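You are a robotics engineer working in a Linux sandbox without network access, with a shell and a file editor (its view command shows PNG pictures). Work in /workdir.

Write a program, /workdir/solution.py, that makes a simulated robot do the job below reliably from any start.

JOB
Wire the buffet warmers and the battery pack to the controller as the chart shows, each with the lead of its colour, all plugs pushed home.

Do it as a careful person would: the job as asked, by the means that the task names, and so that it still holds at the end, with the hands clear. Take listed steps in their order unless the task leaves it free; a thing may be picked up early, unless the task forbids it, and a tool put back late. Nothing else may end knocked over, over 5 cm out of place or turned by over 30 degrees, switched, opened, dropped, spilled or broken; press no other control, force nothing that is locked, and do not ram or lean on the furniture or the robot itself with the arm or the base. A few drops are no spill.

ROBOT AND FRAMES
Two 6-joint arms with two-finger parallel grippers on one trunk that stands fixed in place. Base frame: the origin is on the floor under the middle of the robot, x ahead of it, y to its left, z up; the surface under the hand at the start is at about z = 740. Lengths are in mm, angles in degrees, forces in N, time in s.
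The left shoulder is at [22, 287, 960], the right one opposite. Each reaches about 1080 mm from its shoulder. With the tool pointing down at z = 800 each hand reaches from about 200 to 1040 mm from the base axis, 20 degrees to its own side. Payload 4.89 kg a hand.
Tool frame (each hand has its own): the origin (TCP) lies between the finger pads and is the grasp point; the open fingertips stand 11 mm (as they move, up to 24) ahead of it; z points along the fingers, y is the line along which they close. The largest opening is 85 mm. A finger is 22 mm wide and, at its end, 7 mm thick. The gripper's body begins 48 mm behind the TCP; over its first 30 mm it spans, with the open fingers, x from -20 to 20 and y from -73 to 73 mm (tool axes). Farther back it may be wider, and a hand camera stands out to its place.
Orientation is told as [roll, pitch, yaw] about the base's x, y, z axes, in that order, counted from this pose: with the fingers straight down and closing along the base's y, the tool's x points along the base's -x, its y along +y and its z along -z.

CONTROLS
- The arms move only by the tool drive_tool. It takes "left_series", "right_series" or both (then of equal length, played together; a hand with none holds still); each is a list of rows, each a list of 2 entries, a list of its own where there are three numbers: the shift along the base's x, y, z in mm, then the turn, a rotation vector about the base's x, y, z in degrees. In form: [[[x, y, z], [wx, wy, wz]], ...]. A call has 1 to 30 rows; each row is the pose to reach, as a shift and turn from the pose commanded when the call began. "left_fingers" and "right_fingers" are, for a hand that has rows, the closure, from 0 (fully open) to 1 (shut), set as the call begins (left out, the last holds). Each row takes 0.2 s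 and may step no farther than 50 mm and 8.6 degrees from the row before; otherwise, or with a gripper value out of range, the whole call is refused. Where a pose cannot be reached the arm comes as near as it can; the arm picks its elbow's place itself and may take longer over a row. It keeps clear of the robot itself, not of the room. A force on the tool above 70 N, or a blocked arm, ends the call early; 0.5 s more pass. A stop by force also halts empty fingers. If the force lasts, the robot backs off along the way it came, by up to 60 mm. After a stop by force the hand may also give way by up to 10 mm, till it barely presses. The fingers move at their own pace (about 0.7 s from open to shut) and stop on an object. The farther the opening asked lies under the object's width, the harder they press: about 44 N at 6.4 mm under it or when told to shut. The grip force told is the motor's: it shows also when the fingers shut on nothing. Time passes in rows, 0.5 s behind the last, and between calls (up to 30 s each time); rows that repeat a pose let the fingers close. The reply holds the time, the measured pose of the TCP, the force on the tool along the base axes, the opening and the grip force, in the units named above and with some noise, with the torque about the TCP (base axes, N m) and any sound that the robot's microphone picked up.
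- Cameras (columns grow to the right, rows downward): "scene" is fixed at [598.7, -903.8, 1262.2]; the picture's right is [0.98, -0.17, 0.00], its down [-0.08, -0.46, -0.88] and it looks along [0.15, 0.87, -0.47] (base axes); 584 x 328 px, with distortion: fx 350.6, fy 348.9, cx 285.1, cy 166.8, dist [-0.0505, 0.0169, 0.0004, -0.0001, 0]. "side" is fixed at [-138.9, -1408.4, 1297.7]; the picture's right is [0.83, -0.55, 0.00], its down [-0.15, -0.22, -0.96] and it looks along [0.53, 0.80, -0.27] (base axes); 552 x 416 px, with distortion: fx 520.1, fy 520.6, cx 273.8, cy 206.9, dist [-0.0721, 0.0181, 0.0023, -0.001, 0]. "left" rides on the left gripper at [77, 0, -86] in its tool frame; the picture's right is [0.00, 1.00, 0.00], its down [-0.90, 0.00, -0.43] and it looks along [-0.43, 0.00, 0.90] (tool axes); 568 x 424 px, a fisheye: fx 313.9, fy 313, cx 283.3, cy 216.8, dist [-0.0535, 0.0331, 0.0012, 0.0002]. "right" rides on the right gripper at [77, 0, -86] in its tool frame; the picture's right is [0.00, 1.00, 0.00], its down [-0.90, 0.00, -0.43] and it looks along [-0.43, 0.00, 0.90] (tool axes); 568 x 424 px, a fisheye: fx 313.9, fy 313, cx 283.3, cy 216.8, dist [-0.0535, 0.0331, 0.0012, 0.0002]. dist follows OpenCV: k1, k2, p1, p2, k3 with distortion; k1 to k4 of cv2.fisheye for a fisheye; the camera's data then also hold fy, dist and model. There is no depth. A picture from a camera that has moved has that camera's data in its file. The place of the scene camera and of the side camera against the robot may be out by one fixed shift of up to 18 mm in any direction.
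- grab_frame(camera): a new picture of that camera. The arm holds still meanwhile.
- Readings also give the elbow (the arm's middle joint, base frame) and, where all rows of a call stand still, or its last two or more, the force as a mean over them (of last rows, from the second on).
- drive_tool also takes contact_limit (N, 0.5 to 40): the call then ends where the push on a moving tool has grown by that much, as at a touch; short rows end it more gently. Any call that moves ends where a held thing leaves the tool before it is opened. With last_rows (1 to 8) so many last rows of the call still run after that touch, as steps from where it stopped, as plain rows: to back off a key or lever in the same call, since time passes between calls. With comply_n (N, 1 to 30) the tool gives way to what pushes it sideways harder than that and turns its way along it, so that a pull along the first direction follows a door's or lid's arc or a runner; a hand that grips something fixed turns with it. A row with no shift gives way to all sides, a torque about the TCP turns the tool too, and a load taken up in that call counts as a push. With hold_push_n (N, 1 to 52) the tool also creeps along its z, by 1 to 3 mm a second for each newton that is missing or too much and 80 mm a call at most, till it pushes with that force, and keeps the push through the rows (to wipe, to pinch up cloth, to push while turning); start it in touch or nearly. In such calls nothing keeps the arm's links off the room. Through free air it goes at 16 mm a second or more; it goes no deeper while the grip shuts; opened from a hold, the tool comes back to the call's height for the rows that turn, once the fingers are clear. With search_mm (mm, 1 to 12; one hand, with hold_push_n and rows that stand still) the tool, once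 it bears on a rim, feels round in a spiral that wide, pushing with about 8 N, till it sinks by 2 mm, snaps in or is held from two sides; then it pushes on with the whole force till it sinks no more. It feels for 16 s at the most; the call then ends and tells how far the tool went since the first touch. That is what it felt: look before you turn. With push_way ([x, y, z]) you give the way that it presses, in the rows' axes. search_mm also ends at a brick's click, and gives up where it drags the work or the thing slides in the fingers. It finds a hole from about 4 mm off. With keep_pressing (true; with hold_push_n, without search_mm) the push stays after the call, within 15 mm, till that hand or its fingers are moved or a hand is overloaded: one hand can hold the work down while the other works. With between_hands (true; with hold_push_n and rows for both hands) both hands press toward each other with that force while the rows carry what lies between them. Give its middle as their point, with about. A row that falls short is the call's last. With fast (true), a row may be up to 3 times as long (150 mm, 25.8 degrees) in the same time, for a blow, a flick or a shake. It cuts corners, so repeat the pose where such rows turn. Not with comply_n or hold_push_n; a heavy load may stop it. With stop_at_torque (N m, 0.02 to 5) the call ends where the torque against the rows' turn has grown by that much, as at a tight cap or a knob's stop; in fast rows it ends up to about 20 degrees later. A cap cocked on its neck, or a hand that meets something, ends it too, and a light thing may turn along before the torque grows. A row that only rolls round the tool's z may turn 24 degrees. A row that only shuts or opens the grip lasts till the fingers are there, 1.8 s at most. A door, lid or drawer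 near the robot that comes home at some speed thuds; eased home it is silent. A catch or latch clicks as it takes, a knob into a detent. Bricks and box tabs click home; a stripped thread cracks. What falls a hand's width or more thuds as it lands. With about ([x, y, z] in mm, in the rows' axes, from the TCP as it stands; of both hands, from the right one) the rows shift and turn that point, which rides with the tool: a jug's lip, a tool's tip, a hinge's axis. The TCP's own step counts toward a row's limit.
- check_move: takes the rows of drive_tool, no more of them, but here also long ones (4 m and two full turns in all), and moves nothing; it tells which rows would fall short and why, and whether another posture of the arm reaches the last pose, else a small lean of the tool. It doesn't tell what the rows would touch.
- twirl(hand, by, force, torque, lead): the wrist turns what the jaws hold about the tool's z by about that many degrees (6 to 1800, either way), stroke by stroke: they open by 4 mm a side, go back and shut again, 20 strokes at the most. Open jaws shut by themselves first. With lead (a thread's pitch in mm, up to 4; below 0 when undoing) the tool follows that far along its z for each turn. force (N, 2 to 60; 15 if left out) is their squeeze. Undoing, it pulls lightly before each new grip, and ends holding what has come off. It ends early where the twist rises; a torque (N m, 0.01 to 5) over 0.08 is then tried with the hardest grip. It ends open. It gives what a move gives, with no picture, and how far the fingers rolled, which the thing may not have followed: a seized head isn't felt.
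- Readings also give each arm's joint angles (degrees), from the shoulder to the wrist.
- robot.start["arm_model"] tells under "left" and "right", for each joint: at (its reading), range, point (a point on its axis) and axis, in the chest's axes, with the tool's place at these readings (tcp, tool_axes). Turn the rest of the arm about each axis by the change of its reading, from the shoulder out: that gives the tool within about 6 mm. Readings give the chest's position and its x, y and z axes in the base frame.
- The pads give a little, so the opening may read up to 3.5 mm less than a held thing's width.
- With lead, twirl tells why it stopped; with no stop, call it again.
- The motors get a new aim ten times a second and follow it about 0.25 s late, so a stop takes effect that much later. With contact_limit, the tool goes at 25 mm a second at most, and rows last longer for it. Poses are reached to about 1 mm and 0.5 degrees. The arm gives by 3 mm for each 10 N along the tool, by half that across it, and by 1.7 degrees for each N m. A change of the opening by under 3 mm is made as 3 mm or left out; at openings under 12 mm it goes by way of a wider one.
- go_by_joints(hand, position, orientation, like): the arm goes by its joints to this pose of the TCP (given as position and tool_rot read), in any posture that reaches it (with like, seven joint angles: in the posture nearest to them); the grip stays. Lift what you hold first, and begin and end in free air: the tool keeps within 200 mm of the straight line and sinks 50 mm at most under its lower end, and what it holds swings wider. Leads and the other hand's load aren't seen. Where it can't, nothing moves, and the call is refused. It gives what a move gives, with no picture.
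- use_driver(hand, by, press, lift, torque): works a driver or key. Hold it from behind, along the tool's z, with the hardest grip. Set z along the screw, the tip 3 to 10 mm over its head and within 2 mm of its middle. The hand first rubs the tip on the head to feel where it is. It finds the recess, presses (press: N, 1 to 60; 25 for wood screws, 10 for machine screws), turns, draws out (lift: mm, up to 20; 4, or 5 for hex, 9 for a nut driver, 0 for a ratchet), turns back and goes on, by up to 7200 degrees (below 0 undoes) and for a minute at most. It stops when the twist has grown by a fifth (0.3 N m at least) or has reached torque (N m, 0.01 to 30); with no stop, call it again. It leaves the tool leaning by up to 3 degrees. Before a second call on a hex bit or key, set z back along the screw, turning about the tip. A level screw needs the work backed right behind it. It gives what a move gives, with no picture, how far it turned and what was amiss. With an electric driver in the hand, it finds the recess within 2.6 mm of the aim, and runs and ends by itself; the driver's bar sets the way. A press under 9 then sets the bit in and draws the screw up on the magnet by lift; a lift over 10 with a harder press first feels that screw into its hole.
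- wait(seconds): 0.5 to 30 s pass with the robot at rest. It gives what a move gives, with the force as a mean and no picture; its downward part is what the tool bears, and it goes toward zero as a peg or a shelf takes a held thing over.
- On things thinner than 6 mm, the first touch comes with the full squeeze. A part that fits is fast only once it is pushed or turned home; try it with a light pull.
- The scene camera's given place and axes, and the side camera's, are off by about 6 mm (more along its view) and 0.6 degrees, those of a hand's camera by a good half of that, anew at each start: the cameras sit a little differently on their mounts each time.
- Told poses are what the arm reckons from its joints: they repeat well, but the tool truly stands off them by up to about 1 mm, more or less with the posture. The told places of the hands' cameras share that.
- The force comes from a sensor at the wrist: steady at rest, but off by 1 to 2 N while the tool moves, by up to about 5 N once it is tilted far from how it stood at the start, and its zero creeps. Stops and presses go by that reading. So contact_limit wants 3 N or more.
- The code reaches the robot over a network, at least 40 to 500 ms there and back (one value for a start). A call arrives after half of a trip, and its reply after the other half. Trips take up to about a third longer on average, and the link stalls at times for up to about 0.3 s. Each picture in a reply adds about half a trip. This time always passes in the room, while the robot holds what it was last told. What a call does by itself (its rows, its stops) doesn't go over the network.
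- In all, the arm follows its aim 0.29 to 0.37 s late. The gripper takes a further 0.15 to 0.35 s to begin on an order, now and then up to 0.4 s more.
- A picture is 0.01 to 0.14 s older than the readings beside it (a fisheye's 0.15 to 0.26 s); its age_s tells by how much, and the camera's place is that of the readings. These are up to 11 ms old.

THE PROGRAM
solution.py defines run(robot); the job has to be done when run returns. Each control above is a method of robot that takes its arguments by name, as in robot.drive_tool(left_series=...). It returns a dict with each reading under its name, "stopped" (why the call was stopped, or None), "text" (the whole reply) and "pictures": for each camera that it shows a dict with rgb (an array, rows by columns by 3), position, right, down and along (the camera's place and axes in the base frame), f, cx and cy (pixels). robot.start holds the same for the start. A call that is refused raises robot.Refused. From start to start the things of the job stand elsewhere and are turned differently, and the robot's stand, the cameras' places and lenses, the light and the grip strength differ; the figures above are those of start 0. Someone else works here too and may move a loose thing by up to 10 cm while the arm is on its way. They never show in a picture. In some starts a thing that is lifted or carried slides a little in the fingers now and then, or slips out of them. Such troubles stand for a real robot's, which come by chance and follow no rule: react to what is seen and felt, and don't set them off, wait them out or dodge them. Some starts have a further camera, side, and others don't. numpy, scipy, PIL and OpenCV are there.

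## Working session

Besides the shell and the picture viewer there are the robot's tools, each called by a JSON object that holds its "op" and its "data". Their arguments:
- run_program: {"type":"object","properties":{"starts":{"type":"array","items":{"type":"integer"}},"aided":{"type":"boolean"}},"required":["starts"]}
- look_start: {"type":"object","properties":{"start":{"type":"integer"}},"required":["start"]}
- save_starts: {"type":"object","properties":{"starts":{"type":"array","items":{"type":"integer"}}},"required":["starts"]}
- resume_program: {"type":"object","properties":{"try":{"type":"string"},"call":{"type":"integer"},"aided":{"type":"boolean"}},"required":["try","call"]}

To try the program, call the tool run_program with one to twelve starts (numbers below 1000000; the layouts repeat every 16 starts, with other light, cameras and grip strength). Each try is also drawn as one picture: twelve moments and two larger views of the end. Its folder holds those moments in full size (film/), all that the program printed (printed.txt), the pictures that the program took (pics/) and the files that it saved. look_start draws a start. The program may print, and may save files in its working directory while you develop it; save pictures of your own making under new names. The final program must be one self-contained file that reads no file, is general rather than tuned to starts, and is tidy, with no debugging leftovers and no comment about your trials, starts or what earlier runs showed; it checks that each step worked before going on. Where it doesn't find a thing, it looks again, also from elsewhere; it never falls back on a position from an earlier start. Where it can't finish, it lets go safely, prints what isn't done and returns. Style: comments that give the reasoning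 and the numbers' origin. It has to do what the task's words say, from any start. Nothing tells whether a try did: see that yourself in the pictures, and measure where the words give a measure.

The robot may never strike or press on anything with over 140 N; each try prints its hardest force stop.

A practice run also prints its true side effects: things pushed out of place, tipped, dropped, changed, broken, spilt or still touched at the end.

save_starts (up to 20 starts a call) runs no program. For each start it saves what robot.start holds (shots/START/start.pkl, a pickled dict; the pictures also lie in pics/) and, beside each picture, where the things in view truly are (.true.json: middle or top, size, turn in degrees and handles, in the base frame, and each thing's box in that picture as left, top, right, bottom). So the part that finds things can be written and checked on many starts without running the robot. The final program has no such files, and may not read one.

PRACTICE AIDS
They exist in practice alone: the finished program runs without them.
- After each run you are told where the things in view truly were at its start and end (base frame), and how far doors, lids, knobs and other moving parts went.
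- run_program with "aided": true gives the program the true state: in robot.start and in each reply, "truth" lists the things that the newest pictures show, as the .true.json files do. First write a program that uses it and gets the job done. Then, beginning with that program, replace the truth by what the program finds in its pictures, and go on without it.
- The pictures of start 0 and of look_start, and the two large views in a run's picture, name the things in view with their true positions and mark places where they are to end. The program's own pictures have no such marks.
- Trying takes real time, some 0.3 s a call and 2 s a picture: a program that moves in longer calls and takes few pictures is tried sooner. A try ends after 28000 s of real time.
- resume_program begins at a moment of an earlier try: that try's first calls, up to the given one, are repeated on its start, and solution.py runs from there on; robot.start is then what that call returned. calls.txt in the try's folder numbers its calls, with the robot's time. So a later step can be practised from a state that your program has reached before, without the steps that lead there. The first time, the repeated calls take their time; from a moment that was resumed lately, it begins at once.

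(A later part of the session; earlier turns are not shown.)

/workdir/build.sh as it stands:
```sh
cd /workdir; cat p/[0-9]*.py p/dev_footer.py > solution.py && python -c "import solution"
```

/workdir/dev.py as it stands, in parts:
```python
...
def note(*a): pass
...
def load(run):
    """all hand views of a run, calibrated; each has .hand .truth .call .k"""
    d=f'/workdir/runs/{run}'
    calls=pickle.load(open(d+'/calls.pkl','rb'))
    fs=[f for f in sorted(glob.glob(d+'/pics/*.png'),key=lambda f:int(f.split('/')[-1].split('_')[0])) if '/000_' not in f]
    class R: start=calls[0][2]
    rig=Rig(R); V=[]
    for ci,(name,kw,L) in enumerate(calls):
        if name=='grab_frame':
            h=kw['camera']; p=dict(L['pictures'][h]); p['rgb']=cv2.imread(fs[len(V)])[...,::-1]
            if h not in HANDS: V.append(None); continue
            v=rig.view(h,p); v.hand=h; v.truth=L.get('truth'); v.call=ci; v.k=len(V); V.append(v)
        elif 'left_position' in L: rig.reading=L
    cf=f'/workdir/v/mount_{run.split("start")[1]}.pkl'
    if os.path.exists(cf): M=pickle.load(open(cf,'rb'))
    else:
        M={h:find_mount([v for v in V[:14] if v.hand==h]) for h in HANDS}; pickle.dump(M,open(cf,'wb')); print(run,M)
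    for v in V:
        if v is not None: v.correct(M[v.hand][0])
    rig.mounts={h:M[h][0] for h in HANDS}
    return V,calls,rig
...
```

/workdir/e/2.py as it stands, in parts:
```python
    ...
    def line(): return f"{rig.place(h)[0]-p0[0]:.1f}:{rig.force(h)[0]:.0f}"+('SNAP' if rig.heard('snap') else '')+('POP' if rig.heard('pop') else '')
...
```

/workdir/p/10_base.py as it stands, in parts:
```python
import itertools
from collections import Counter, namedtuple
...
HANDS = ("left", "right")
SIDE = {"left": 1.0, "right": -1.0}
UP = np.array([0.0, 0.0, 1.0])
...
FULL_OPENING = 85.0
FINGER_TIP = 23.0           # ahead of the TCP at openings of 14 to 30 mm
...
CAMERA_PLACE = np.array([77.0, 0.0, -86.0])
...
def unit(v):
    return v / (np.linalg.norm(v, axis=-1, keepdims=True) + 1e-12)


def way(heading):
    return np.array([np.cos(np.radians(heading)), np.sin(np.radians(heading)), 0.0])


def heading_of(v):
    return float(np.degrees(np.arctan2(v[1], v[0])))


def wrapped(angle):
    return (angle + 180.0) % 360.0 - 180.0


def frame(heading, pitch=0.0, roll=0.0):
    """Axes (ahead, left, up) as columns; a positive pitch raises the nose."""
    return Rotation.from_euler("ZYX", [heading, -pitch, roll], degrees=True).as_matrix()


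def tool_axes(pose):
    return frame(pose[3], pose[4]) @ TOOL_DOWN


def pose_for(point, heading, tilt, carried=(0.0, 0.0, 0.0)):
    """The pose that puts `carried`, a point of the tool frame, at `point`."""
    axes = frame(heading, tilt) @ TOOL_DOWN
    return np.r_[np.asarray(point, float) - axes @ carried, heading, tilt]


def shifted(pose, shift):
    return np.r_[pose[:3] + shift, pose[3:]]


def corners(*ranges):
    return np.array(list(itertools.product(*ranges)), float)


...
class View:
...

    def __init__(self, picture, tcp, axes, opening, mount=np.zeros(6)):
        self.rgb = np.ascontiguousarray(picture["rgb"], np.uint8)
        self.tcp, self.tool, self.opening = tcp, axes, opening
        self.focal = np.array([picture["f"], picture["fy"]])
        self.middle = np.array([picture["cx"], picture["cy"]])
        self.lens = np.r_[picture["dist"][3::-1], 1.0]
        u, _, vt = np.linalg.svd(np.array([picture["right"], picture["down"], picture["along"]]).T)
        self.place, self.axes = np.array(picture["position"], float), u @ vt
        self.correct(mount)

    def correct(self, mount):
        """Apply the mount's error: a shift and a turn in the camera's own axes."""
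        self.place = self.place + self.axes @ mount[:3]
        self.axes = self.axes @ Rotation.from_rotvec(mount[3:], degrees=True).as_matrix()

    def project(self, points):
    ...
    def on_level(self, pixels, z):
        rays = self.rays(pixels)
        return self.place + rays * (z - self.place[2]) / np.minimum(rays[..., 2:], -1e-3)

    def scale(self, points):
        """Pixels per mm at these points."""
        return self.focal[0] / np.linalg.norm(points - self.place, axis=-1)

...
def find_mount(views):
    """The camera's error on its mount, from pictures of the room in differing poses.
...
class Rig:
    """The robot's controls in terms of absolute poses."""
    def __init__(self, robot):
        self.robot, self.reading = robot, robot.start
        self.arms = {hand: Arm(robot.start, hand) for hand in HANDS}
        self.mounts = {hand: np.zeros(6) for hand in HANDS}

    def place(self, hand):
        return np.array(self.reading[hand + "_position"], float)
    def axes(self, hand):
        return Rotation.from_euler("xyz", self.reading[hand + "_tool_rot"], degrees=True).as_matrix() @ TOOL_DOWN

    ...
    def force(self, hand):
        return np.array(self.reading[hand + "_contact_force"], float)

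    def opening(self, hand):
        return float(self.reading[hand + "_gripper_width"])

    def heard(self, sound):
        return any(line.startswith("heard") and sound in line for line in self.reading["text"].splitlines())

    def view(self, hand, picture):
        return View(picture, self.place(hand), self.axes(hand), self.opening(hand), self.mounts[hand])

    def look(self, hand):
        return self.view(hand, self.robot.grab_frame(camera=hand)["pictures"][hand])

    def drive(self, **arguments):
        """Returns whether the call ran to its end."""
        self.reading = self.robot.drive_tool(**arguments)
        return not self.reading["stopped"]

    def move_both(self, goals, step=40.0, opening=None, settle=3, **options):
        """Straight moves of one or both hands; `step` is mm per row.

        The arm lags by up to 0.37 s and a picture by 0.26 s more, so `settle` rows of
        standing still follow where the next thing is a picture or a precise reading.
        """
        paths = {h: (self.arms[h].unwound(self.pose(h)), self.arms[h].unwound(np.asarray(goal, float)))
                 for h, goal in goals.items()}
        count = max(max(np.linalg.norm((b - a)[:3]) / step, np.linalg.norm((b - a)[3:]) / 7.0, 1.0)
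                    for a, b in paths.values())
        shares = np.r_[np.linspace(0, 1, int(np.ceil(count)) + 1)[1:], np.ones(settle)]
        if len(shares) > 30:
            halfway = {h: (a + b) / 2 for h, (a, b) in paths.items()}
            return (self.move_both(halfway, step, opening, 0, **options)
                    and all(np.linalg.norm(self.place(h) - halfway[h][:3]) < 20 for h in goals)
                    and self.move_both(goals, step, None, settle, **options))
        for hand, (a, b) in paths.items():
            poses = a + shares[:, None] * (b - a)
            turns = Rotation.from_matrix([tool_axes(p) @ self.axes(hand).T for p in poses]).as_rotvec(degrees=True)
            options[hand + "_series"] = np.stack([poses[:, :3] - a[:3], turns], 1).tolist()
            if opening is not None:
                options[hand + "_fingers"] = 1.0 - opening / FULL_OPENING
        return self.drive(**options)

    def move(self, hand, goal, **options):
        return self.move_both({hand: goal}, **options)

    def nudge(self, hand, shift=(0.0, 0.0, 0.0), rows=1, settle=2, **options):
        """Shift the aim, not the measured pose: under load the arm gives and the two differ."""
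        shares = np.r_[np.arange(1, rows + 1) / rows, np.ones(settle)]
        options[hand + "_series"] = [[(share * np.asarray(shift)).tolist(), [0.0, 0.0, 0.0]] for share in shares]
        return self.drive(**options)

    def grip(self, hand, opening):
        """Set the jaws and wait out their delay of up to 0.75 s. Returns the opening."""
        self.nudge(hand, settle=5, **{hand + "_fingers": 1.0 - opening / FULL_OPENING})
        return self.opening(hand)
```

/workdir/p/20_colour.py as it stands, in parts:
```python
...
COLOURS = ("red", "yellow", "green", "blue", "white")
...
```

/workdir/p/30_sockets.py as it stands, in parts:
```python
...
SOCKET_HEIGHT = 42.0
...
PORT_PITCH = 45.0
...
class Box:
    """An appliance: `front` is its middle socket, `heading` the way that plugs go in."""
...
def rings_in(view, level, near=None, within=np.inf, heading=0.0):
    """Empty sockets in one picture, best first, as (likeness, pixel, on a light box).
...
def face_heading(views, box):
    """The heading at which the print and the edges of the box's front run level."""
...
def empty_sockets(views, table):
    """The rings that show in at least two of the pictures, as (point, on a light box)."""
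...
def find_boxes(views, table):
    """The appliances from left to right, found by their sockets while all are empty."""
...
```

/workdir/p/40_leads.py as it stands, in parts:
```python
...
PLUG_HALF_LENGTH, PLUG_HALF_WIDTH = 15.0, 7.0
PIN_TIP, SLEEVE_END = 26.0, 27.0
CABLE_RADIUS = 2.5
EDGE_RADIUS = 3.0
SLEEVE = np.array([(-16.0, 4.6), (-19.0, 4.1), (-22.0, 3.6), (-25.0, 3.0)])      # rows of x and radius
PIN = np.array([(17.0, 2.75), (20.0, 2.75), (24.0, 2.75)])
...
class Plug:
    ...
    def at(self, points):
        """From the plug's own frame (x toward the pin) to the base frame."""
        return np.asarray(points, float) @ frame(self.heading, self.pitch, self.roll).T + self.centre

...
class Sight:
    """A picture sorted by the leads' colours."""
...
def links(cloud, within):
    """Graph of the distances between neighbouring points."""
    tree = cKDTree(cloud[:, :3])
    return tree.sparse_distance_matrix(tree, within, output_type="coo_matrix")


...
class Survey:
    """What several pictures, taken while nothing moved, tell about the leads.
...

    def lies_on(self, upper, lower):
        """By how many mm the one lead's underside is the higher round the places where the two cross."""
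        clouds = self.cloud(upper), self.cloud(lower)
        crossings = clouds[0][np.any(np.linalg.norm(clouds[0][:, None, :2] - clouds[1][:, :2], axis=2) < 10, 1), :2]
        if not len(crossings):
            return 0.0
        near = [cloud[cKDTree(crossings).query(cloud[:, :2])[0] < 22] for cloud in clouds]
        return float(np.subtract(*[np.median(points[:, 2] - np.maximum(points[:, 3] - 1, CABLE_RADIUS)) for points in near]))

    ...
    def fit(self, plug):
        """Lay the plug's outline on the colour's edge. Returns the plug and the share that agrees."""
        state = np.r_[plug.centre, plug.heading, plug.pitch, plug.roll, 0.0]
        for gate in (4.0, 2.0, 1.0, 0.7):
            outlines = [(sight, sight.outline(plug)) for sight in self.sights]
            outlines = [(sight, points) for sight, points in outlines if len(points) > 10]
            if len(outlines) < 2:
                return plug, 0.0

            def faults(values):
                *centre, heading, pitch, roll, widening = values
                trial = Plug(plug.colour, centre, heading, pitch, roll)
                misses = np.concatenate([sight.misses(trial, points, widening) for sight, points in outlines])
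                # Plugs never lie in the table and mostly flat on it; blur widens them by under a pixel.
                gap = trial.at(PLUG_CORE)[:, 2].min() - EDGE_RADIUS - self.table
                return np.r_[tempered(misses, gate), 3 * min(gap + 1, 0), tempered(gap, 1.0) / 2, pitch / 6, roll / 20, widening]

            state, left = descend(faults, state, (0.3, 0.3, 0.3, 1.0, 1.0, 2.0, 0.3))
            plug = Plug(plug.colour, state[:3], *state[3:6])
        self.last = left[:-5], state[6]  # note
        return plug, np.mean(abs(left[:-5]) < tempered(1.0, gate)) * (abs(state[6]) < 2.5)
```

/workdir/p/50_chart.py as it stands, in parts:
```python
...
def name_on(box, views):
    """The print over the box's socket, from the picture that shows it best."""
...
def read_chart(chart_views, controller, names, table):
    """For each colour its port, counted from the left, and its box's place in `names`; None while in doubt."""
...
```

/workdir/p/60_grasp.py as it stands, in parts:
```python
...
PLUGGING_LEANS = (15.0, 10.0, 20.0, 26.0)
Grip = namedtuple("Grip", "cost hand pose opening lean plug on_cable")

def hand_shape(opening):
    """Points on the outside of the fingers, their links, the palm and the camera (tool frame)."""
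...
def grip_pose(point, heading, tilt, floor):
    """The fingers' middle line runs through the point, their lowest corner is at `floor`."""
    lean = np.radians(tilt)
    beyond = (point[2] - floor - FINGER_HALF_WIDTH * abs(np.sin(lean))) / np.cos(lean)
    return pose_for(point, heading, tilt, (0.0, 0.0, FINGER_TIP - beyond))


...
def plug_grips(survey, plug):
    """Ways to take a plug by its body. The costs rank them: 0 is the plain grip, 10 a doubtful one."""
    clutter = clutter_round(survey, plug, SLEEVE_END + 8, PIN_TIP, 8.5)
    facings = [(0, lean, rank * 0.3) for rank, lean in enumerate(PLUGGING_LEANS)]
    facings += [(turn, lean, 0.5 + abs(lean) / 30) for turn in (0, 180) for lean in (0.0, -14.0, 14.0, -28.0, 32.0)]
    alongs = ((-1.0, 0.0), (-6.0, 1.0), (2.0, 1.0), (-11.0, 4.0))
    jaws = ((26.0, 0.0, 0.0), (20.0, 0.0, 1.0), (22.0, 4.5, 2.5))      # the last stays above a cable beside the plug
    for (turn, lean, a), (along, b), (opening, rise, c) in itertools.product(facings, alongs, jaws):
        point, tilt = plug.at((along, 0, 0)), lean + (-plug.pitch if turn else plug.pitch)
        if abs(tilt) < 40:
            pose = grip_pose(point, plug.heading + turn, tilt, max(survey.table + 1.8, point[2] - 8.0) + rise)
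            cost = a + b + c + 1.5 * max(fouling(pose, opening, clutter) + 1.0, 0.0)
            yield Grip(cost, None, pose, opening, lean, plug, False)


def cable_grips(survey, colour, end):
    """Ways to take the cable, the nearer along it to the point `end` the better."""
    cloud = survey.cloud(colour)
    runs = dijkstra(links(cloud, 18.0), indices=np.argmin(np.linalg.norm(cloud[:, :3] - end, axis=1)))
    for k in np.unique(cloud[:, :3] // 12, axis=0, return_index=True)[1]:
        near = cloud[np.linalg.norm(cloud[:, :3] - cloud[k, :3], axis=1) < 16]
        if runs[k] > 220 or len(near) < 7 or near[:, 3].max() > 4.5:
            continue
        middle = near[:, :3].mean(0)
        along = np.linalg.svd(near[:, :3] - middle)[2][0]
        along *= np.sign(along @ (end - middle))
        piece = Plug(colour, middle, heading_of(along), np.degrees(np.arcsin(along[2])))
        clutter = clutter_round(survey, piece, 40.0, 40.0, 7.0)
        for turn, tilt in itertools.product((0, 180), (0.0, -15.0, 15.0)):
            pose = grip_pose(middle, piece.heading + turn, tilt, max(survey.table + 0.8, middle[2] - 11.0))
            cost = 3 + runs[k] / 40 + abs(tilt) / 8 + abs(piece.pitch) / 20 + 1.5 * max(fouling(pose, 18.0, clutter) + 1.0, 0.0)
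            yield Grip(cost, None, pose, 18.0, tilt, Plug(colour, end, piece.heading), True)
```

```bash
cd /workdir && cp p/70_job.py e/job_v1.py && python - <<'E'
s=open('p/10_base.py').read()
s=s.replace('''        self.mounts = {hand: np.zeros(6) for hand in HANDS}
''','''        self.mounts = {hand: np.zeros(6) for hand in HANDS}
        self.sounds = Counter()     # a plug snaps as it goes home, and pops as it comes out
''')
a=s.index('    def heard(self'); b=s.index('    def view(self, hand')
s=s[:a]+s[b:]
s=s.replace('''        self.reading = self.robot.drive_tool(**arguments)
''','''        self.reading = self.robot.drive_tool(**arguments)
        heard = "".join(line for line in self.reading["text"].splitlines() if line.startswith("heard"))
        self.sounds.update({sound: heard.count(sound) for sound in ("snap", "pop")})
''')
s=s.replace('''step=40.0, opening=None, settle=3, **options):''','''step=40.0, opening=None, settle=3, eased=False, **options):''')
s=s.replace('''        standing still follow where the next thing is a picture or a precise reading.
''','''        standing still follow where the next thing is a picture or a precise reading.
        An eased move starts and ends slowly, so that what hangs from the hand doesn't swing.
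''')
s=s.replace('''        shares = np.r_[np.linspace(0, 1, int(np.ceil(count)) + 1)[1:], np.ones(settle)]
        if len(shares) > 30:
''','''        shares = np.r_[np.linspace(0, 1, int(np.ceil(1.5 * count + 5 if eased else count)) + 1)[1:], np.ones(settle)]
        if eased:
            shares = shares ** 2 * (3 - 2 * shares)
        if len(shares) > 30:
''')
s=s.replace('''            return (self.move_both(halfway, step, opening, 0, **options)''','''            return (self.move_both(halfway, step, opening, 0, eased, **options)''').replace("self.move_both(goals, step, None, settle, **options))","self.move_both(goals, step, None, settle, eased, **options))")
open('p/10_base.py','w').write(s)

s=open('p/40_leads.py').read()
s=s.replace('''            outlines = [(sight, sight.outline(plug)) for sight in self.sights]
            outlines = [(sight, points) for sight, points in outlines if len(points) > 10]
''','''            outlines = ((sight, sight.outline(plug)) for sight in nearest_first)
            outlines = list(itertools.islice(((sight, points) for sight, points in outlines if len(points) > 10), 5))
''').replace('''        for gate in (4.0, 2.0, 1.0, 0.7):''','''        nearest_first = sorted(self.sights, key=lambda sight: -sight.view.scale(plug.centre))
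        for gate in (4.0, 2.0, 1.0, 0.7):''')
s=s.replace('''    def lies_on(self''','''    def runs(self, colour, start):
        """For each point of the cloud its distance along the lead from `start`; infinite past a gap."""
        cloud = self.cloud(colour)
        return dijkstra(links(cloud, 24.0), indices=np.argmin(np.linalg.norm(cloud[:, :3] - start, axis=1)))

    def lies_on(self''')
s=s.replace('''CABLE_RADIUS = 2.5
''','''CABLE_RADIUS = 2.5
LEAD_LENGTHS = {"red": 510.0, "yellow": 580.0, "green": 400.0, "blue": 500.0, "white": 590.0}   # plug to plug
''')
open('p/40_leads.py','w').write(s)

s=open('p/60_grasp.py').read()
s=s.replace('''Grip = namedtuple("Grip", "cost hand pose opening lean plug on_cable")''','''# `run` is the length of cable between the jaws and the plug, 0 where they hold its body.
# A plug held by its cable is told as it will lie once the cable is drawn straight.
Grip = namedtuple("Grip", "cost hand pose opening lean plug run")''')
s=s.replace("yield Grip(cost, None, pose, opening, lean, plug, False)","yield Grip(cost, None, pose, opening, lean, plug, 0.0)")
s=s.replace('''    cloud = survey.cloud(colour)
    runs = dijkstra(links(cloud, 18.0), indices=np.argmin(np.linalg.norm(cloud[:, :3] - end, axis=1)))
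''','''    cloud, runs = survey.cloud(colour), survey.runs(colour, end)
''')
s=s.replace("if runs[k] > 220 or","if not 20 < runs[k] < 220 or")
s=s.replace("yield Grip(cost, None, pose, 18.0, tilt, Plug(colour, end, piece.heading), True)","yield Grip(cost, None, pose, 18.0, tilt, Plug(colour, middle + runs[k] * way(piece.heading), piece.heading), runs[k])")
open('p/60_grasp.py','w').write(s)
E
cat > p/70_job.py <<'E'


# ---------------------------------------------------------------- the workplace

TABLE = 740.0               # as the task tells; the sockets' height then refines it
TABLE_DEPTH = 270.0         # from its near edge to the front of a box that stands against the rail
TRAVEL_HEIGHT = 150.0       # of the TCP over the table: a held plug passes 25 mm over the tallest box
SEATED = 16.0               # from a box's front to the middle of a plug that is home

# Poses for the left hand; the right one mirrors them. The first looks take in the table's
# length, with the large turns that the calibration of the camera's mount needs.
FIRST_LOOKS = ((690, 340, 930, 0, 35), (690, 140, 930, 0, 35), (760, 190, 930, -70, 10), (780, 150, 1000, 0, 0),
               (640, 300, 1000, 0, 0), (760, 260, 930, 70, 10), (700, 440, 930, 0, 30))
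REST = (480, 520, 1000, 0, 0)


def mirrored(pose, hand):
    return np.array(pose, float) * (1, SIDE[hand], 1, SIDE[hand], 1)


class Setback(Exception):
    """A step did not work; the message says what was seen or felt."""


class Socket:
    def __init__(self, colour, box, offset=0.0):
        self.colour, self.box, self.offset, self.filled = colour, box, offset, False

    def __str__(self):
        return f"{self.colour} plug in the {self.box.kind}"

    def point(self, before=0.0):
        return self.box.socket(self.offset) - before * way(self.box.heading)

    def plug(self):
        return Plug(self.colour, self.point(SEATED), self.box.heading)

    def put(self, point, heading):
        """The socket was found here: its box has moved with it."""
        self.box.heading = heading
        self.box.front[:2] += (point - self.point())[:2]


class Workplace:
    """What stands and lies on the table, and how the hands get about over it and look at it."""

    def __init__(self, robot):
        self.rig, self.table, self.edge = Rig(robot), TABLE, 0.0
        self.boxes, self.sockets = [], []
        self.whole = None               # the latest survey of the whole table
        self.places = {}                # where each colour's free plugs were last seen or laid

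    def sockets_of(self, colour, filled):
        return [socket for socket in self.sockets if socket.colour == colour and socket.filled == filled]

    # ------------------------------------------------------------ getting about

    def rise(self, hand):
        pose = self.rig.pose(hand)
        if pose[2] < self.table + TRAVEL_HEIGHT - 8:
            self.rig.move(hand, shifted(pose, UP * (self.table + TRAVEL_HEIGHT - pose[2])), step=30.0, settle=0)

    def park(self, hand):
        if np.linalg.norm(self.rig.place(hand) - mirrored(REST, hand)[:3]) > 20:
            self.rise(hand)
            self.rig.move(hand, mirrored(REST, hand), settle=0)

    def travel(self, hand, goal, **options):
        """Up, across and down with an empty hand, the other one out of the way."""
        level = self.table + TRAVEL_HEIGHT
        self.park(HANDS[1 - HANDS.index(hand)])
        self.rise(hand)
        if goal[2] < level - 5:
            self.rig.move(hand, shifted(goal, UP * (level - goal[2])), settle=0, **options)
            options["step"] = 20.0
        self.rig.move(hand, goal, **options)

    def reaches(self, hand, pose):
        arm = self.rig.arms[hand]
        return min(arm.spare(pose), arm.spare(shifted(pose, UP * 120))) > 0

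    def room(self, pose, opening):
        """The hand's distance from the boxes and from the plugs that stick out of them."""
        points = hand_shape(opening) @ tool_axes(pose).T + pose[:3]
        gaps = [box.distance(points).min() for box in self.boxes]
        points[:, 2] = np.maximum(points[:, 2], self.table + SOCKET_HEIGHT)     # it comes down past them
        return min(gaps + [s.plug().distance(points).min() - PLUG_HALF_WIDTH for s in self.sockets if s.filled])

    def serves(self, hand, socket, lean):
        """Whether the hand can push a plug home there, also if the box slides back to the rail."""
        before = min(socket.point()[0] - self.edge - TABLE_DEPTH, 0.0)
        return self.reaches(hand, pose_for(socket.point(before), socket.box.heading, lean, (0, 0, FINGER_TIP - 2)))

    # ------------------------------------------------------------ looking

    def survey(self, views, earlier=None):
        return Survey((earlier.sights if earlier else []) + [Sight(view, self.boxes, self.table) for view in views], self.table)

    def look_with_both(self, poses, shift=(0.0, 0.0, 0.0)):
        views = {hand: [] for hand in HANDS}
        for hand in HANDS:
            self.rise(hand)
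        for pose in poses:
            self.rig.move_both({hand: shifted(mirrored(pose, hand), shift) for hand in HANDS}, opening=FULL_OPENING)
            for hand in HANDS:
                views[hand].append(self.rig.look(hand))
        return views

    def look_at(self, point, turn=0.0):
        """Three pictures of a place, from the corners of a triangle over it."""
        hand = min(HANDS, key=lambda h: np.linalg.norm(point - self.rig.arms[h].base)
                   + 0.15 * np.linalg.norm(point - self.rig.place(h)))
        arm, views = self.rig.arms[hand], []
        heading, height = heading_of(point - arm.base) / 2 + turn, TRAVEL_HEIGHT - CAMERA_PLACE[2]
        for back, aside in ((175.0, 0.0), (50.0, 85.0), (50.0, -85.0)):
            for farther in np.arange(back, back + 300, 10):
                eye = np.r_[point[:2], self.table + height] - farther * way(heading) + aside * way(heading + 90)
                tilt = max(0.0, np.degrees(np.arctan2(farther, height)) - 16.0)
                pose = pose_for(eye, heading, tilt, CAMERA_PLACE)
                if arm.spare(pose) > 0:
                    break
            self.travel(hand, pose, opening=FULL_OPENING)
            views.append(self.rig.look(hand))
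        return views

    def look_over_table(self):
        """Survey the strip between the table's edge and the boxes."""
        middle = (self.boxes[0].front[1] + self.boxes[-1].front[1]) / 2
        views = self.look_with_both(((70, 440, 225, 0, 0), (150, 290, 225, 0, 0), (70, 140, 225, 0, 0)),
                                    (self.edge, middle, self.table))
        return self.note_leads(views["left"] + views["right"])

    def note_leads(self, views):
        self.whole = self.survey(views)
        self.places = {colour: [plug.centre for plug in self.free_plugs(self.whole, colour)]
                       for colour in COLOURS if self.sockets_of(colour, False)}
        note('seen', {c: np.round(p).astype(int).tolist() for c, p in self.places.items()})
        return self.whole

    def free_plugs(self, survey, colour):
        return [plug for plug in survey.plugs(colour)
                if all(np.linalg.norm(plug.centre - s.point(SEATED)) > 22 for s in self.sockets_of(colour, True))]

    def find_appliances(self):
        """Calibrate the hand cameras and find the six boxes; returns the pictures that did it."""
        told = {hand: [] for hand in HANDS}
        for shift in ((0, 0, 0), (-40, 70, 10), (30, -70, 20), (-100, 0, 30)):
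            views = []
            for hand, more in self.look_with_both(FIRST_LOOKS, shift).items():
                told[hand] += more
            mounts = {hand: find_mount(told[hand]) for hand in HANDS}
            note('mount left', *mounts['left'], 'mount right', *mounts['right'])
            for hand, (mount, _) in mounts.items():
                views += [view.corrected(mount) for view in told[hand]]
            self.boxes = find_boxes(views, self.table)
            note('boxes', *[(b.kind, np.round(b.front, 1).tolist(), round(float(b.heading), 1)) for b in self.boxes])
            if (Counter(box.kind for box in self.boxes) == {"warmer": 4, "controller": 1, "battery": 1}
                    and max(error for _, error in mounts.values()) < 1.0):
                self.rig.mounts = {hand: mount for hand, (mount, _) in mounts.items()}
                return views
        raise Setback("the controller, four warmers and the battery pack were not all found")

    def take_stock(self):
        views = self.find_appliances()
        self.table = float(np.median([box.front[2] for box in self.boxes])) - SOCKET_HEIGHT
        self.edge = max(box.front[0] for box in self.boxes) - TABLE_DEPTH
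        for box in self.boxes:
            box.front[2] = self.table + SOCKET_HEIGHT
        controller = next(box for box in self.boxes if box.kind == "controller")
        others = [box for box in self.boxes if box is not controller]
        names, chart_views = [name_on(box, views) for box in others], []
        for aside, height, tilt in ((0, 320, 58), (-90, 340, 54), (90, 340, 54), (40, 390, 45), (-40, 300, 62)):
            point = np.array([self.edge + TABLE_DEPTH - 50, controller.front[1] + aside, self.table + height])
            hand = "left" if point[1] > -40 else "right"
            self.travel(hand, pose_for(point, 0.0, tilt))
            chart_views.append(self.rig.look(hand))
            chart = read_chart(chart_views, controller, names, self.table)
            if chart:
                break
        else:
            raise Setback("the chart could not be read")
        for colour, (port, k) in chart.items():
            self.sockets += [Socket(colour, controller, (2 - port) * PORT_PITCH), Socket(colour, others[k])]
        self.note_leads([view for view in views if view.tool[2, 2] < -0.85])

    def find_lead(self, colour, turn):
        """A fresh survey of the lead, its free plugs and, failing those, the end of what shows of its cable."""
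        places, looked, survey = self.places.get(colour, [])[:1], [], None
        for attempt in range(5):
            if attempt == 1 and not places:
                survey = Survey(self.look_over_table().sights + (survey.sights if survey else []), self.table)
                places, looked = self.likely_places(survey, colour), []
            place = next((p for p in places if all(np.linalg.norm((p - q)[:2]) > 60 for q in looked)), None)
            if place is not None:
                looked.append(place)
                survey = self.survey(self.look_at(place, turn + 30.0 * (attempt % 2)), survey)
                plugs = self.free_plugs(survey, colour)
                note('find', colour, place, *[np.r_[p.centre, p.heading, p.pitch, p.roll, p.agreement * 100] for p in plugs])
                near = [plug for plug in plugs if np.linalg.norm((plug.centre - place)[:2]) < 100]
                if near:
                    self.places[colour] = [plug.centre for plug in plugs]
                    return survey, near, [plug.centre for plug in near]
                places = self.likely_places(survey, colour) if attempt else [plug.centre for plug in plugs]
        self.places[colour] = []
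        if not self.likely_places(survey, colour):
            raise Setback("the lead is nowhere to be seen")
        return survey, [], self.likely_places(survey, colour)[-1:]

    def likely_places(self, survey, colour):
        """The lead's free plugs, its thickest spot away from the sockets, and last its far end."""
        cloud, seats = survey.cloud(colour), [s.point(SEATED) for s in self.sockets_of(colour, True)]
        loose = cloud[np.all([np.linalg.norm(cloud[:, :3] - seat, axis=1) > 40 for seat in seats + [np.zeros(3)]], 0)]
        if not len(loose):
            return []
        runs = survey.runs(colour, min(loose[:, :3], key=lambda p: np.linalg.norm(p - (seats + [loose[0, :3]])[0])))
        return ([plug.centre for plug in self.free_plugs(survey, colour)] + [p[:3] for p in loose[:1] if p[3] > 4]
                + [cloud[np.argmax(np.where(np.isfinite(runs), runs, 0)), :3]])

    def match_rings(self, box, rings, views, slack):
        """Move the box, by `slack` mm at most, so that its empty sockets fall on the rings. Returns whether any do."""
        own = [s for s in self.sockets if s.box is box and not s.filled]
        rings = [ring for ring in rings if min(self.sockets, key=lambda s: np.linalg.norm(s.point() - ring)).box is box]
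        trials = []
        for ring, socket, turn in itertools.product(rings, own, np.arange(-30.0, 30.1, 0.5) if len(own) > 1 else [0.0]):
            shift = np.linalg.norm(ring - socket.point())
            if shift < slack:
                expected = [ring + (s.offset - socket.offset) * way(box.heading + turn + 90) for s in own]
                misses = np.minimum(cKDTree(rings).query(expected)[0], 6.0)
                trials.append((misses.sum() + shift / 30 + abs(turn) / 30, ring, socket, box.heading + turn, (misses < 3).sum()))
        if trials:
            _, ring, socket, heading, matched = min(trials, key=lambda trial: trial[0])
            note('ring', ring - socket.point(), box.heading, heading, matched, len(own))
            socket.put(ring, heading)
            if matched < 3:
                socket.put(ring, face_heading(views, Box("warmer" if socket.offset else box.kind, ring, heading)))
        return bool(trials)
E
cat > p/80_wiring.py <<'E'


# ---------------------------------------------------------------- the job
# A lead that is dragged along the table sweeps others aside, and its springy cable can
# shove the far plug over the edge. So a lead is lifted clear by one plug and let down
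# again on the way to the socket, which leaves its other plug on top, on a chosen spot.

HANG = 60.0                 # a lead hangs down this far behind the jaws that hold its plug
PUSH, FIRM_PUSH = 26.0, 48.0    # N: for the first try, and above the 45 that a plug may need
SNAG = 7.0                  # N: a lead weighs under 1, and the reading is off by up to 5
SETBACKS_ALLOWED = 9        # for each lead


class Wiring(Workplace):
    def __init__(self, robot):
        super().__init__(robot)
        self.setbacks, self.failed_grips = Counter(), []
        self.held_width = 0.0

    # ------------------------------------------------------------ planning

    def usable(self, grips):
        """The grips that fit between the boxes, once for each hand that reaches them."""
        found = []
        for grip in grips:
            room = self.room(grip.pose, grip.opening)
            if room > 3:
                tried = sum(np.exp(-np.linalg.norm((grip.pose - pose)[:3]) / 15) for pose in self.failed_grips)
                cost = grip.cost + 4.0 * tried + max(8.0 - room, 0.0) / 3
                found += [grip._replace(hand=hand, cost=cost) for hand in HANDS if self.reaches(hand, grip.pose)]
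        return found

    def plan(self, colour, survey, plugs, ends):
        """The best grip, its socket, whether it is fit to plug with, and where the other plug is to land."""
        sockets = self.sockets_of(colour, False)
        grips = [grip for plug in plugs for grip in self.usable(plug_grips(survey, plug))]
        if min((grip.cost for grip in grips), default=np.inf) > 5:
            grips += [grip for end in ends for grip in self.usable(cable_grips(survey, colour, end))]
        options = []
        for hand, socket in itertools.product({grip.hand for grip in grips}, sockets):
            cost, landing = self.landing(hand, socket) if len(sockets) == 2 else (0.0, None)
            cost -= SIDE[hand] * socket.point()[1] / 1000
            leans = [lean for lean in PLUGGING_LEANS if self.serves(hand, socket, lean)]
            for grip in grips:
                direct = not grip.run and grip.lean in leans
                if grip.hand == hand and np.isfinite(cost):
                    options.append((grip.cost + cost + 5.0 * (not direct), grip, socket, direct, landing))
        if not options:
            raise Setback("the lead can't be reached where it lies")
        return min(options, key=lambda option: option[0])[1:]

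    def spots(self):
        """Points of the table that are safely inside its edges."""
        return corners(self.edge + np.arange(70, TABLE_DEPTH - 50, 15),
                       np.arange(self.boxes[-1].front[1] - 30, self.boxes[0].front[1] + 70, 15), (self.table + PLUG_HALF_WIDTH,))

    def crowding(self, plug, scatter):
        """What it costs that other leads lie near a plug laid there, to within `scatter` along it."""
        clutter = np.vstack([self.whole.cloud(colour) for colour in COLOURS if colour != plug.colour])
        reach = PLUG_HALF_LENGTH + scatter
        gaps = plug.distance(np.c_[clutter[:, :2], np.full(len(clutter), plug.centre[2])], reach, reach) - 2 * clutter[:, 3]
        return (35.0 - gaps.min(initial=35.0)) / 10 + abs(plug.centre[0] - self.edge - TABLE_DEPTH / 2) / 50

    def takeable(self, plug, sockets):
        """Whether a plug lying there can be taken straight to one of the sockets."""
        pose = grip_pose(plug.centre, plug.heading, PLUGGING_LEANS[0], self.table)
        return self.room(pose, 26.0) > 25 and any(
            self.rig.arms[hand].spare(pose) > 40 and self.serves(hand, socket, PLUGGING_LEANS[-1]) for hand in HANDS for socket in sockets)

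    def hoisted(self, hand, foot, height):
        """The pose from which a lead hangs down over `foot`, or None. The arm gets higher with the hand tilted."""
        poses = [pose_for((foot[0] + HANG, foot[1], self.table + height), 0.0, tilt) for tilt in (30.0, 45.0, 60.0, 72.0)]
        return next((pose for pose in poses if self.rig.arms[hand].spare(pose) > 10), None)

    def landing(self, hand, socket):
        """Where to let the far plug down on the way to this socket, with its cost."""
        other = next(s for s in self.sockets_of(socket.colour, False) if s is not socket)
        length, bend, options = LEAD_LENGTHS[socket.colour], socket.point(115.0), []
        for point in self.spots():
            # The cable is to lie nearly straight, toward the other socket so that it won't cross itself.
            slack = length - np.linalg.norm((point - bend)[:2])
            if 140 < slack < 250 and (point - bend)[1] * (other.point() - socket.point())[1] > 0:
                plug = Plug(socket.colour, point, heading_of(point - bend))
                options.append((self.crowding(plug, 25.0) + abs(slack - 170) / 100, plug))
        return next(((cost, plug) for cost, plug in sorted(options, key=lambda option: option[0])
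                     if self.hoisted(hand, plug.at((PIN_TIP, 0, 0)), length + 50) is not None and self.takeable(plug, [other])),
                    (np.inf, None))

    # ------------------------------------------------------------ handling

    def pick(self, survey, grip):
        """Take hold. Returns the grip as it came to be."""
        rig, hand, pose, plug = self.rig, grip.hand, grip.pose, grip.plug
        self.travel(hand, shifted(pose, UP * 45), opening=grip.opening)
        if not grip.run:
            sight = Sight(rig.look(hand), self.boxes, self.table)
            outline = sight.outline(plug)
            if len(outline) > 10 and np.median(abs(sight.misses(plug, outline, 0.0))) > 3:
                raise Setback("the plug no longer lies where it was seen")
            plug, _ = Survey(survey.sights + [sight], self.table).fit(plug)
            note('refit', np.r_[plug.centre, plug.heading, plug.pitch, plug.roll])
            if plug.centre[2] < self.table + PLUG_HALF_WIDTH + 2 and abs(plug.pitch) < 4:
                plug = Plug(plug.colour, np.r_[plug.centre[:2], self.table + PLUG_HALF_WIDTH], plug.heading)
            pose = pose + np.r_[(plug.centre - grip.plug.centre)[:2], 0.0, wrapped(plug.heading - grip.plug.heading), 0.0]
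        if not rig.move(hand, pose, step=4.0, settle=1, contact_limit=SNAG):
            rig.move(hand, shifted(rig.pose(hand), UP * 1.2), settle=1)
        if rig.place(hand)[2] > pose[2] + 7:
            raise Setback("the fingers met something on their way down")
        self.held_width = rig.grip(hand, 0.0)
        if not (1.0 < self.held_width < 7.5 if grip.run else abs(self.held_width - 2 * PLUG_HALF_WIDTH) < 2):
            self.let_go(hand, grip.opening)
            raise Setback(f"the jaws closed on {self.held_width:.1f} mm")
        return grip._replace(pose=rig.pose(hand), plug=plug)

    def carry(self, hand, pose, step=20.0, settle=0, **options):
        arrived = self.rig.move(hand, pose, step=step, settle=settle, **options)
        if self.rig.opening(hand) < max(self.held_width - 2.5, 0.5):
            raise Setback("the lead slipped from the jaws")
        if not arrived:
            raise Setback("the hand was held up on its way")

    def let_go(self, hand, opening=26.0):
        self.rig.grip(hand, opening)
        self.rig.move(hand, shifted(self.rig.pose(hand), -35 * self.rig.axes(hand)[:, 2]), step=12.0, settle=0)
        self.rise(hand)

    def lift(self, grip):
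        """Slowly up, leaving slack to a plug that is in already."""
        goal = np.r_[grip.pose[:2], max(self.table + TRAVEL_HEIGHT, grip.pose[2] + 40), grip.pose[3:]]
        for socket in self.sockets_of(grip.plug.colour, True):
            span = goal[:3] - socket.point(SEATED)
            excess = np.linalg.norm(span) + grip.run + 70 - LEAD_LENGTHS[socket.colour]
            goal[:2] -= unit(span[:2]) * np.clip(excess, 0, 60)
        self.carry(grip.hand, goal, contact_limit=SNAG - 2)

    def drape(self, grip, socket, landing):
        """Lift the whole lead, and let it down from the landing spot toward the socket."""
        hand, length = grip.hand, LEAD_LENGTHS[socket.colour] - grip.run
        touch = landing.at((PIN_TIP, 0, 0))
        feet = np.linspace((self.edge + 150, grip.pose[1]), touch[:2], 8)
        top = next(pose for pose in (self.hoisted(hand, foot, length + 50) for foot in feet) if pose is not None)
        over = self.hoisted(hand, touch, length + 50)
        self.carry(hand, top, step=30.0, contact_limit=SNAG)
        self.carry(hand, over, step=40.0, settle=2, eased=True)
        self.rig.robot.grab_frame(camera='scene')  # note
        self.carry(hand, shifted(over, -UP * 70))
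        self.carry(hand, np.r_[socket.point(65.0)[:2], self.table + TRAVEL_HEIGHT, socket.box.heading, PLUGGING_LEANS[0]]
                   + (0, 32 * np.sign(touch[1] - socket.point()[1]), 0, 0, 0))
        self.places[socket.colour] = [landing.centre]

    def lay_down(self, grip):
        """Lay the held plug on a clear spot near by, where it can be taken properly."""
        hand, plug, here = grip.hand, grip.plug, self.rig.pose(grip.hand)
        carried, turned = (plug.centre - grip.pose[:3]) @ tool_axes(grip.pose), grip.pose[3] - plug.heading
        options = []
        for point, heading in itertools.product(self.spots(), range(-120, 121, 30)):
            distance = np.linalg.norm((point - grip.run * way(heading) - here[:3])[:2])
            if distance < 300:
                spot = Plug(plug.colour, point, heading)
                options.append((self.crowding(spot, 0.0) + distance / 150 + abs(wrapped(heading + turned - here[3])) / 90
                                + 3.0 * (np.linalg.norm(point - plug.centre) < 40), spot))
        for _, spot in sorted(options, key=lambda option: option[0]):
            pose = pose_for(spot.centre + UP * (5.0 if grip.run else 1.0), spot.heading + turned, grip.lean, carried)
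            # A plug that dangles must touch down first, and is drawn straight as the hand sinks.
            above = shifted(pose, max(grip.run - 50, 0.0) * way(spot.heading) + UP * max(grip.run, TRAVEL_HEIGHT - 25))
            if (self.takeable(spot, self.sockets_of(plug.colour, False)) and self.room(pose, 30.0) > 20
                    and self.reaches(hand, pose) and self.rig.arms[hand].spare(above) > 0 and pose[0] > self.edge + 40
                    and all(np.linalg.norm(p[:3] - s.point(60.0)) < LEAD_LENGTHS[s.colour] - grip.run - 110
                            for s in self.sockets_of(plug.colour, True) for p in (pose, above))):
                note('lay', np.r_[spot.centre, spot.heading])
                self.carry(hand, above, contact_limit=SNAG)
                self.carry(hand, shifted(pose, UP * 25))
                self.rig.move(hand, pose, step=4.0, settle=1, contact_limit=SNAG)
                self.places[plug.colour] = [spot.centre]
                return
        raise Setback("there is no clear spot to lay the plug on")

    def put_back(self, grip):
        """After a mishap: bring down what is still in the jaws, so that it doesn't fall."""
        rig, hand = self.rig, grip.hand
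        if rig.opening(hand) > 0.5:
            rig.move(hand, np.r_[grip.pose[:2], min(rig.place(hand)[2], self.table + TRAVEL_HEIGHT), grip.pose[3:]], step=20.0, settle=0)
            rig.move(hand, shifted(grip.pose, UP * 6), step=10.0, settle=0, contact_limit=SNAG)

    # ------------------------------------------------------------ plugging in

    def find_socket(self, hand, socket, lean, carried):
        """Look at the socket past the held plug, first from the side that its cable trails to."""
        other = next(s for s in self.sockets if s.colour == socket.colour and s is not socket)
        side, box, level, views = np.sign((other.point() - socket.point())[1]), socket.box, self.table + SOCKET_HEIGHT, []
        for before, aside, height in ((55, 32, 85), (55, -32, 85), (160, -50, 130), (160, 50, 130), (55, 32, 85), (55, -32, 85)):
            heading = box.heading
            self.carry(hand, pose_for(socket.point(before) + side * aside * way(heading + 90) + height * UP, heading, lean, carried), settle=3)
            views.append(self.rig.look(hand))
            rings = [views[-1].on_level(pixel, level) for likeness, pixel, _ in rings_in(views[-1], level, box.front, 130.0, heading)
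                     if likeness > 0.65]
            if before < 100 and self.match_rings(box, rings, views[-1:], 20.0):
                ring = min(rings, key=lambda r: np.linalg.norm(r - socket.point()))
                if np.linalg.norm(ring - socket.point()) < 4:
                    socket.put(ring, box.heading)
                    return
            if len(views) == 4:         # the box is not where it stood
                self.match_rings(box, [ring for ring, _ in empty_sockets(views, self.table)], views, 130.0)
        raise Setback("the socket doesn't show")

    def push(self, hand, inward, lengths):
        """Straight ahead till the plug snaps in or won't go on. A light box first slides back to the rail."""
        rig, snaps = self.rig, self.rig.sounds["snap"]
        for length in lengths:
            spare = PUSH + rig.force(hand) @ inward
            if (rig.sounds["snap"] > snaps or spare < 3
                    or not rig.nudge(hand, length * inward, rows=int(length / 2), contact_limit=min(spare, PUSH))):
                break
        if rig.sounds["snap"] > snaps and -rig.force(hand) @ inward < 15:
            rig.nudge(hand, 3.0 * inward, rows=2)       # the snap comes 1.5 mm before the plug bottoms

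    def ease(self, hand):
        """Take the load off the arm, which gives by 0.15 mm for each newton, so that it won't spring forward."""
        self.rig.nudge(hand, 0.15 * self.rig.force(hand) * (1, 1, 0))

    def plug_in(self, grip, socket):
        """Returns whether the plug snapped home; if not, it is drawn back and still held."""
        rig, hand = self.rig, grip.hand
        lean = grip.pose[4] - grip.plug.pitch
        carried = (grip.plug.centre - grip.pose[:3]) @ tool_axes(grip.pose) * (1, 0, 1)     # the jaws centre it
        for feel in (False, True):
            self.find_socket(hand, socket, lean, carried)
            heading, snaps = socket.box.heading, rig.sounds["snap"]
            self.carry(hand, pose_for(socket.point(PIN_TIP + 20) + 20 * UP, heading, lean, carried), step=15.0)
            self.carry(hand, pose_for(socket.point(PIN_TIP + 5), heading, lean, carried), step=8.0, settle=1)
            if feel:
                rig.nudge(hand, settle=4, hold_push_n=FIRM_PUSH, push_way=way(heading).tolist(), search_mm=6.0)
            else:
                self.push(hand, way(heading), [20.0] + [10.0] * 11)
            note('PUSHED', socket, feel, rig.sounds["snap"] > snaps, (rig.place(hand) + rig.axes(hand) @ carried - socket.point(SEATED)) @ frame(heading), rig.force(hand))
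            self.ease(hand)
            centre = rig.place(hand) + rig.axes(hand) @ carried
            socket.filled = rig.sounds["snap"] > snaps
            socket.put(centre + (SEATED if socket.filled else PIN_TIP - 3) * way(heading), heading)
            if socket.filled:
                return True
            self.carry(hand, shifted(rig.pose(hand), -25 * way(heading)), step=5.0)
        self.carry(hand, shifted(rig.pose(hand), 85 * UP - 20 * way(heading)))
        return False

    def advance(self, colour):
        """Plug in one end of the lead, or lay it so that this can be done."""
        survey, plugs, ends = self.find_lead(colour, (0.0, -40.0, 40.0)[self.setbacks[colour] % 3])
        grip, socket, direct, landing = self.plan(colour, survey, plugs, ends)
        note('PLAN', socket, grip.hand, grip.cost, grip.pose, grip.opening, grip.lean, grip.run, direct, landing and np.r_[landing.centre[:2], landing.heading])
        self.failed_grips.append(grip.pose)
        grip = self.pick(survey, grip)
        try:
            self.lift(grip)
            if landing:
                self.drape(grip, socket, landing)
            if not (direct and self.plug_in(grip, socket)):
                self.lay_down(grip)
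        except Setback:
            self.places[colour] = []
            self.put_back(grip)
            raise
        finally:
            self.let_go(grip.hand)
        self.failed_grips.pop()
        if not socket.filled:
            raise Setback("the plug did not snap in" if direct else "the plug had to be laid down for a better grip")

    # ------------------------------------------------------------ the whole

    def inspect(self):
        """Look along the fronts: a socket that shows its hole has lost its plug."""
        middle = (self.boxes[0].front[1] + self.boxes[-1].front[1]) / 2
        views = self.look_with_both([(90, y, 190, 0, 32) for y in (140, 290, 440)], (self.edge, middle, self.table))
        for ring, _ in empty_sockets(views["left"] + views["right"], self.table):
            min(self.sockets, key=lambda s: np.linalg.norm(s.point() - ring)).filled = False
            note('EMPTY', ring)

    def next_lead(self):
        """One that is half done; else one that no other lies on, and of those the nearest to the table's edge."""
        todo = [c for c in COLOURS if self.sockets_of(c, False) and self.setbacks[c] < SETBACKS_ALLOWED]
        return min(todo, default=None, key=lambda c: (
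            self.setbacks[c] // 3, len(self.sockets_of(c, False)), sum(self.whole.lies_on(d, c) > 1.5 for d in todo),
            min((place[0] for place in self.places.get(c, [])), default=np.inf)))

    def work(self):
        self.take_stock()
        for _ in range(3):
            while colour := self.next_lead():
                try:
                    self.advance(colour)
                except Setback as setback:
                    print(f"{colour} lead: {setback}")
                    note('SETBACK', colour, setback)
                    self.setbacks[colour] += 1
                if not self.sockets_of(colour, False) and self.next_lead():
                    self.look_over_table()
            self.inspect()
            if not self.next_lead():
                return


def run(robot):
    job = Wiring(robot)
    try:
        job.work()
    except Setback as setback:
        print(f"Not done, nothing is wired: {setback}.")
    for hand in HANDS:
        job.park(hand)
    note('END', dict(job.rig.sounds), [str(s) for s in job.sockets if not s.filled])
    for socket in job.sockets:
        if not socket.filled:
            print(f"Not done: the {socket}.")
E
python - <<'E'
s=open('/workdir/p/10_base.py').read()
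s=s.replace("opening, mount=np.zeros(6)):","opening):").replace('''        self.correct(mount)

    def correct(self, mount):
        """Apply the mount's error: a shift and a turn in the camera's own axes."""
        self.place = self.place + self.axes @ mount[:3]
        self.axes = self.axes @ Rotation.from_rotvec(mount[3:], degrees=True).as_matrix()
''','''
    def corrected(self, mount):
        """With the mount's error applied: a shift and a turn in the camera's own axes."""
        view = copy.copy(self)
        view.place = self.place + self.axes @ mount[:3]
        view.axes = self.axes @ Rotation.from_rotvec(mount[3:], degrees=True).as_matrix()
        return view
''').replace("self.opening(hand), self.mounts[hand])","self.opening(hand)).corrected(self.mounts[hand])").replace("import itertools","import copy\nimport itertools")
open('/workdir/p/10_base.py','w').write(s)
s=open('/workdir/dev.py').read()
s=s.replace('''    for v in V:
        if v is not None: v.correct(M[v.hand][0])
''','''    V=[v and v.corrected(M[v.hand][0]) for v in V]
''')
open('/workdir/dev.py','w').write(s)
E
sh build.sh; grep -h mount runs/012_start0/log.txt; python - <<'E'
import pickle,glob
print([ [round(float(m[1]),2) for m in pickle.load(open(f,'rb')).values()] for f in glob.glob('/workdir/v/mount_*.pkl')])
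E
cat t14.py
```

```text
[c24 p16] mount left [3.1, -5.9, 8.7, 0.2, 0.0, 0.1] 0.3
[c24 p16] mount right [-2.1, 2.8, -4.6, 0.1, -0.0, -0.2] 0.3
[[0.35, 0.32], [0.0, 0.0], [0.41, 0.3], [0.41, 0.53], [0.52, 0.43], [0.62, 0.36], [0.37, 0.31], [0.55, 0.48], [0.37, 0.42], [0.5, 0.62], [0.47, 0.39], [0.5, 0.6], [0.5, 0.45]]
from dev import *
for run in LOC[:4]:
    V,c,r=load(run); B=boxes_of(run,V)
    class R: start=c[0][2]
    J=Wiring(R); J.boxes=B
    for port, (colour, k) in enumerate((("blue", 1), ("red", 0), ("yellow", 4), ("green", 3), ("white", 5))):
        J.sockets += [Socket(f"port {port + 1}", colour, B[2], (2 - port) * PORT_PITCH), Socket(f"box {k}", colour, B[k])]
    t0=time.time(); S=J.survey(V[4:12]); print(run,[len(S.plugs(c)) for c in COLOURS],time.time()-t0)
    J.near_edge=min(p.centre[0] for c in COLOURS for p in S.plugs(c))
    for i,col in enumerate(('yellow','blue','white','red','green')):
        t0=time.time(); S=J.survey(V[16+4*i:19+4*i]); P=J.plan(S,S.plugs(col)); g,s=P[0]; t1=time.time()
        print(' ',col,len(P),g.hand,round(g.cost,1),g.pose,g.opening,g.on_cable,s and s.name,J.free_spot(S,g),'%.1f %.1f'%(t1-t0,time.time()-t1))
```

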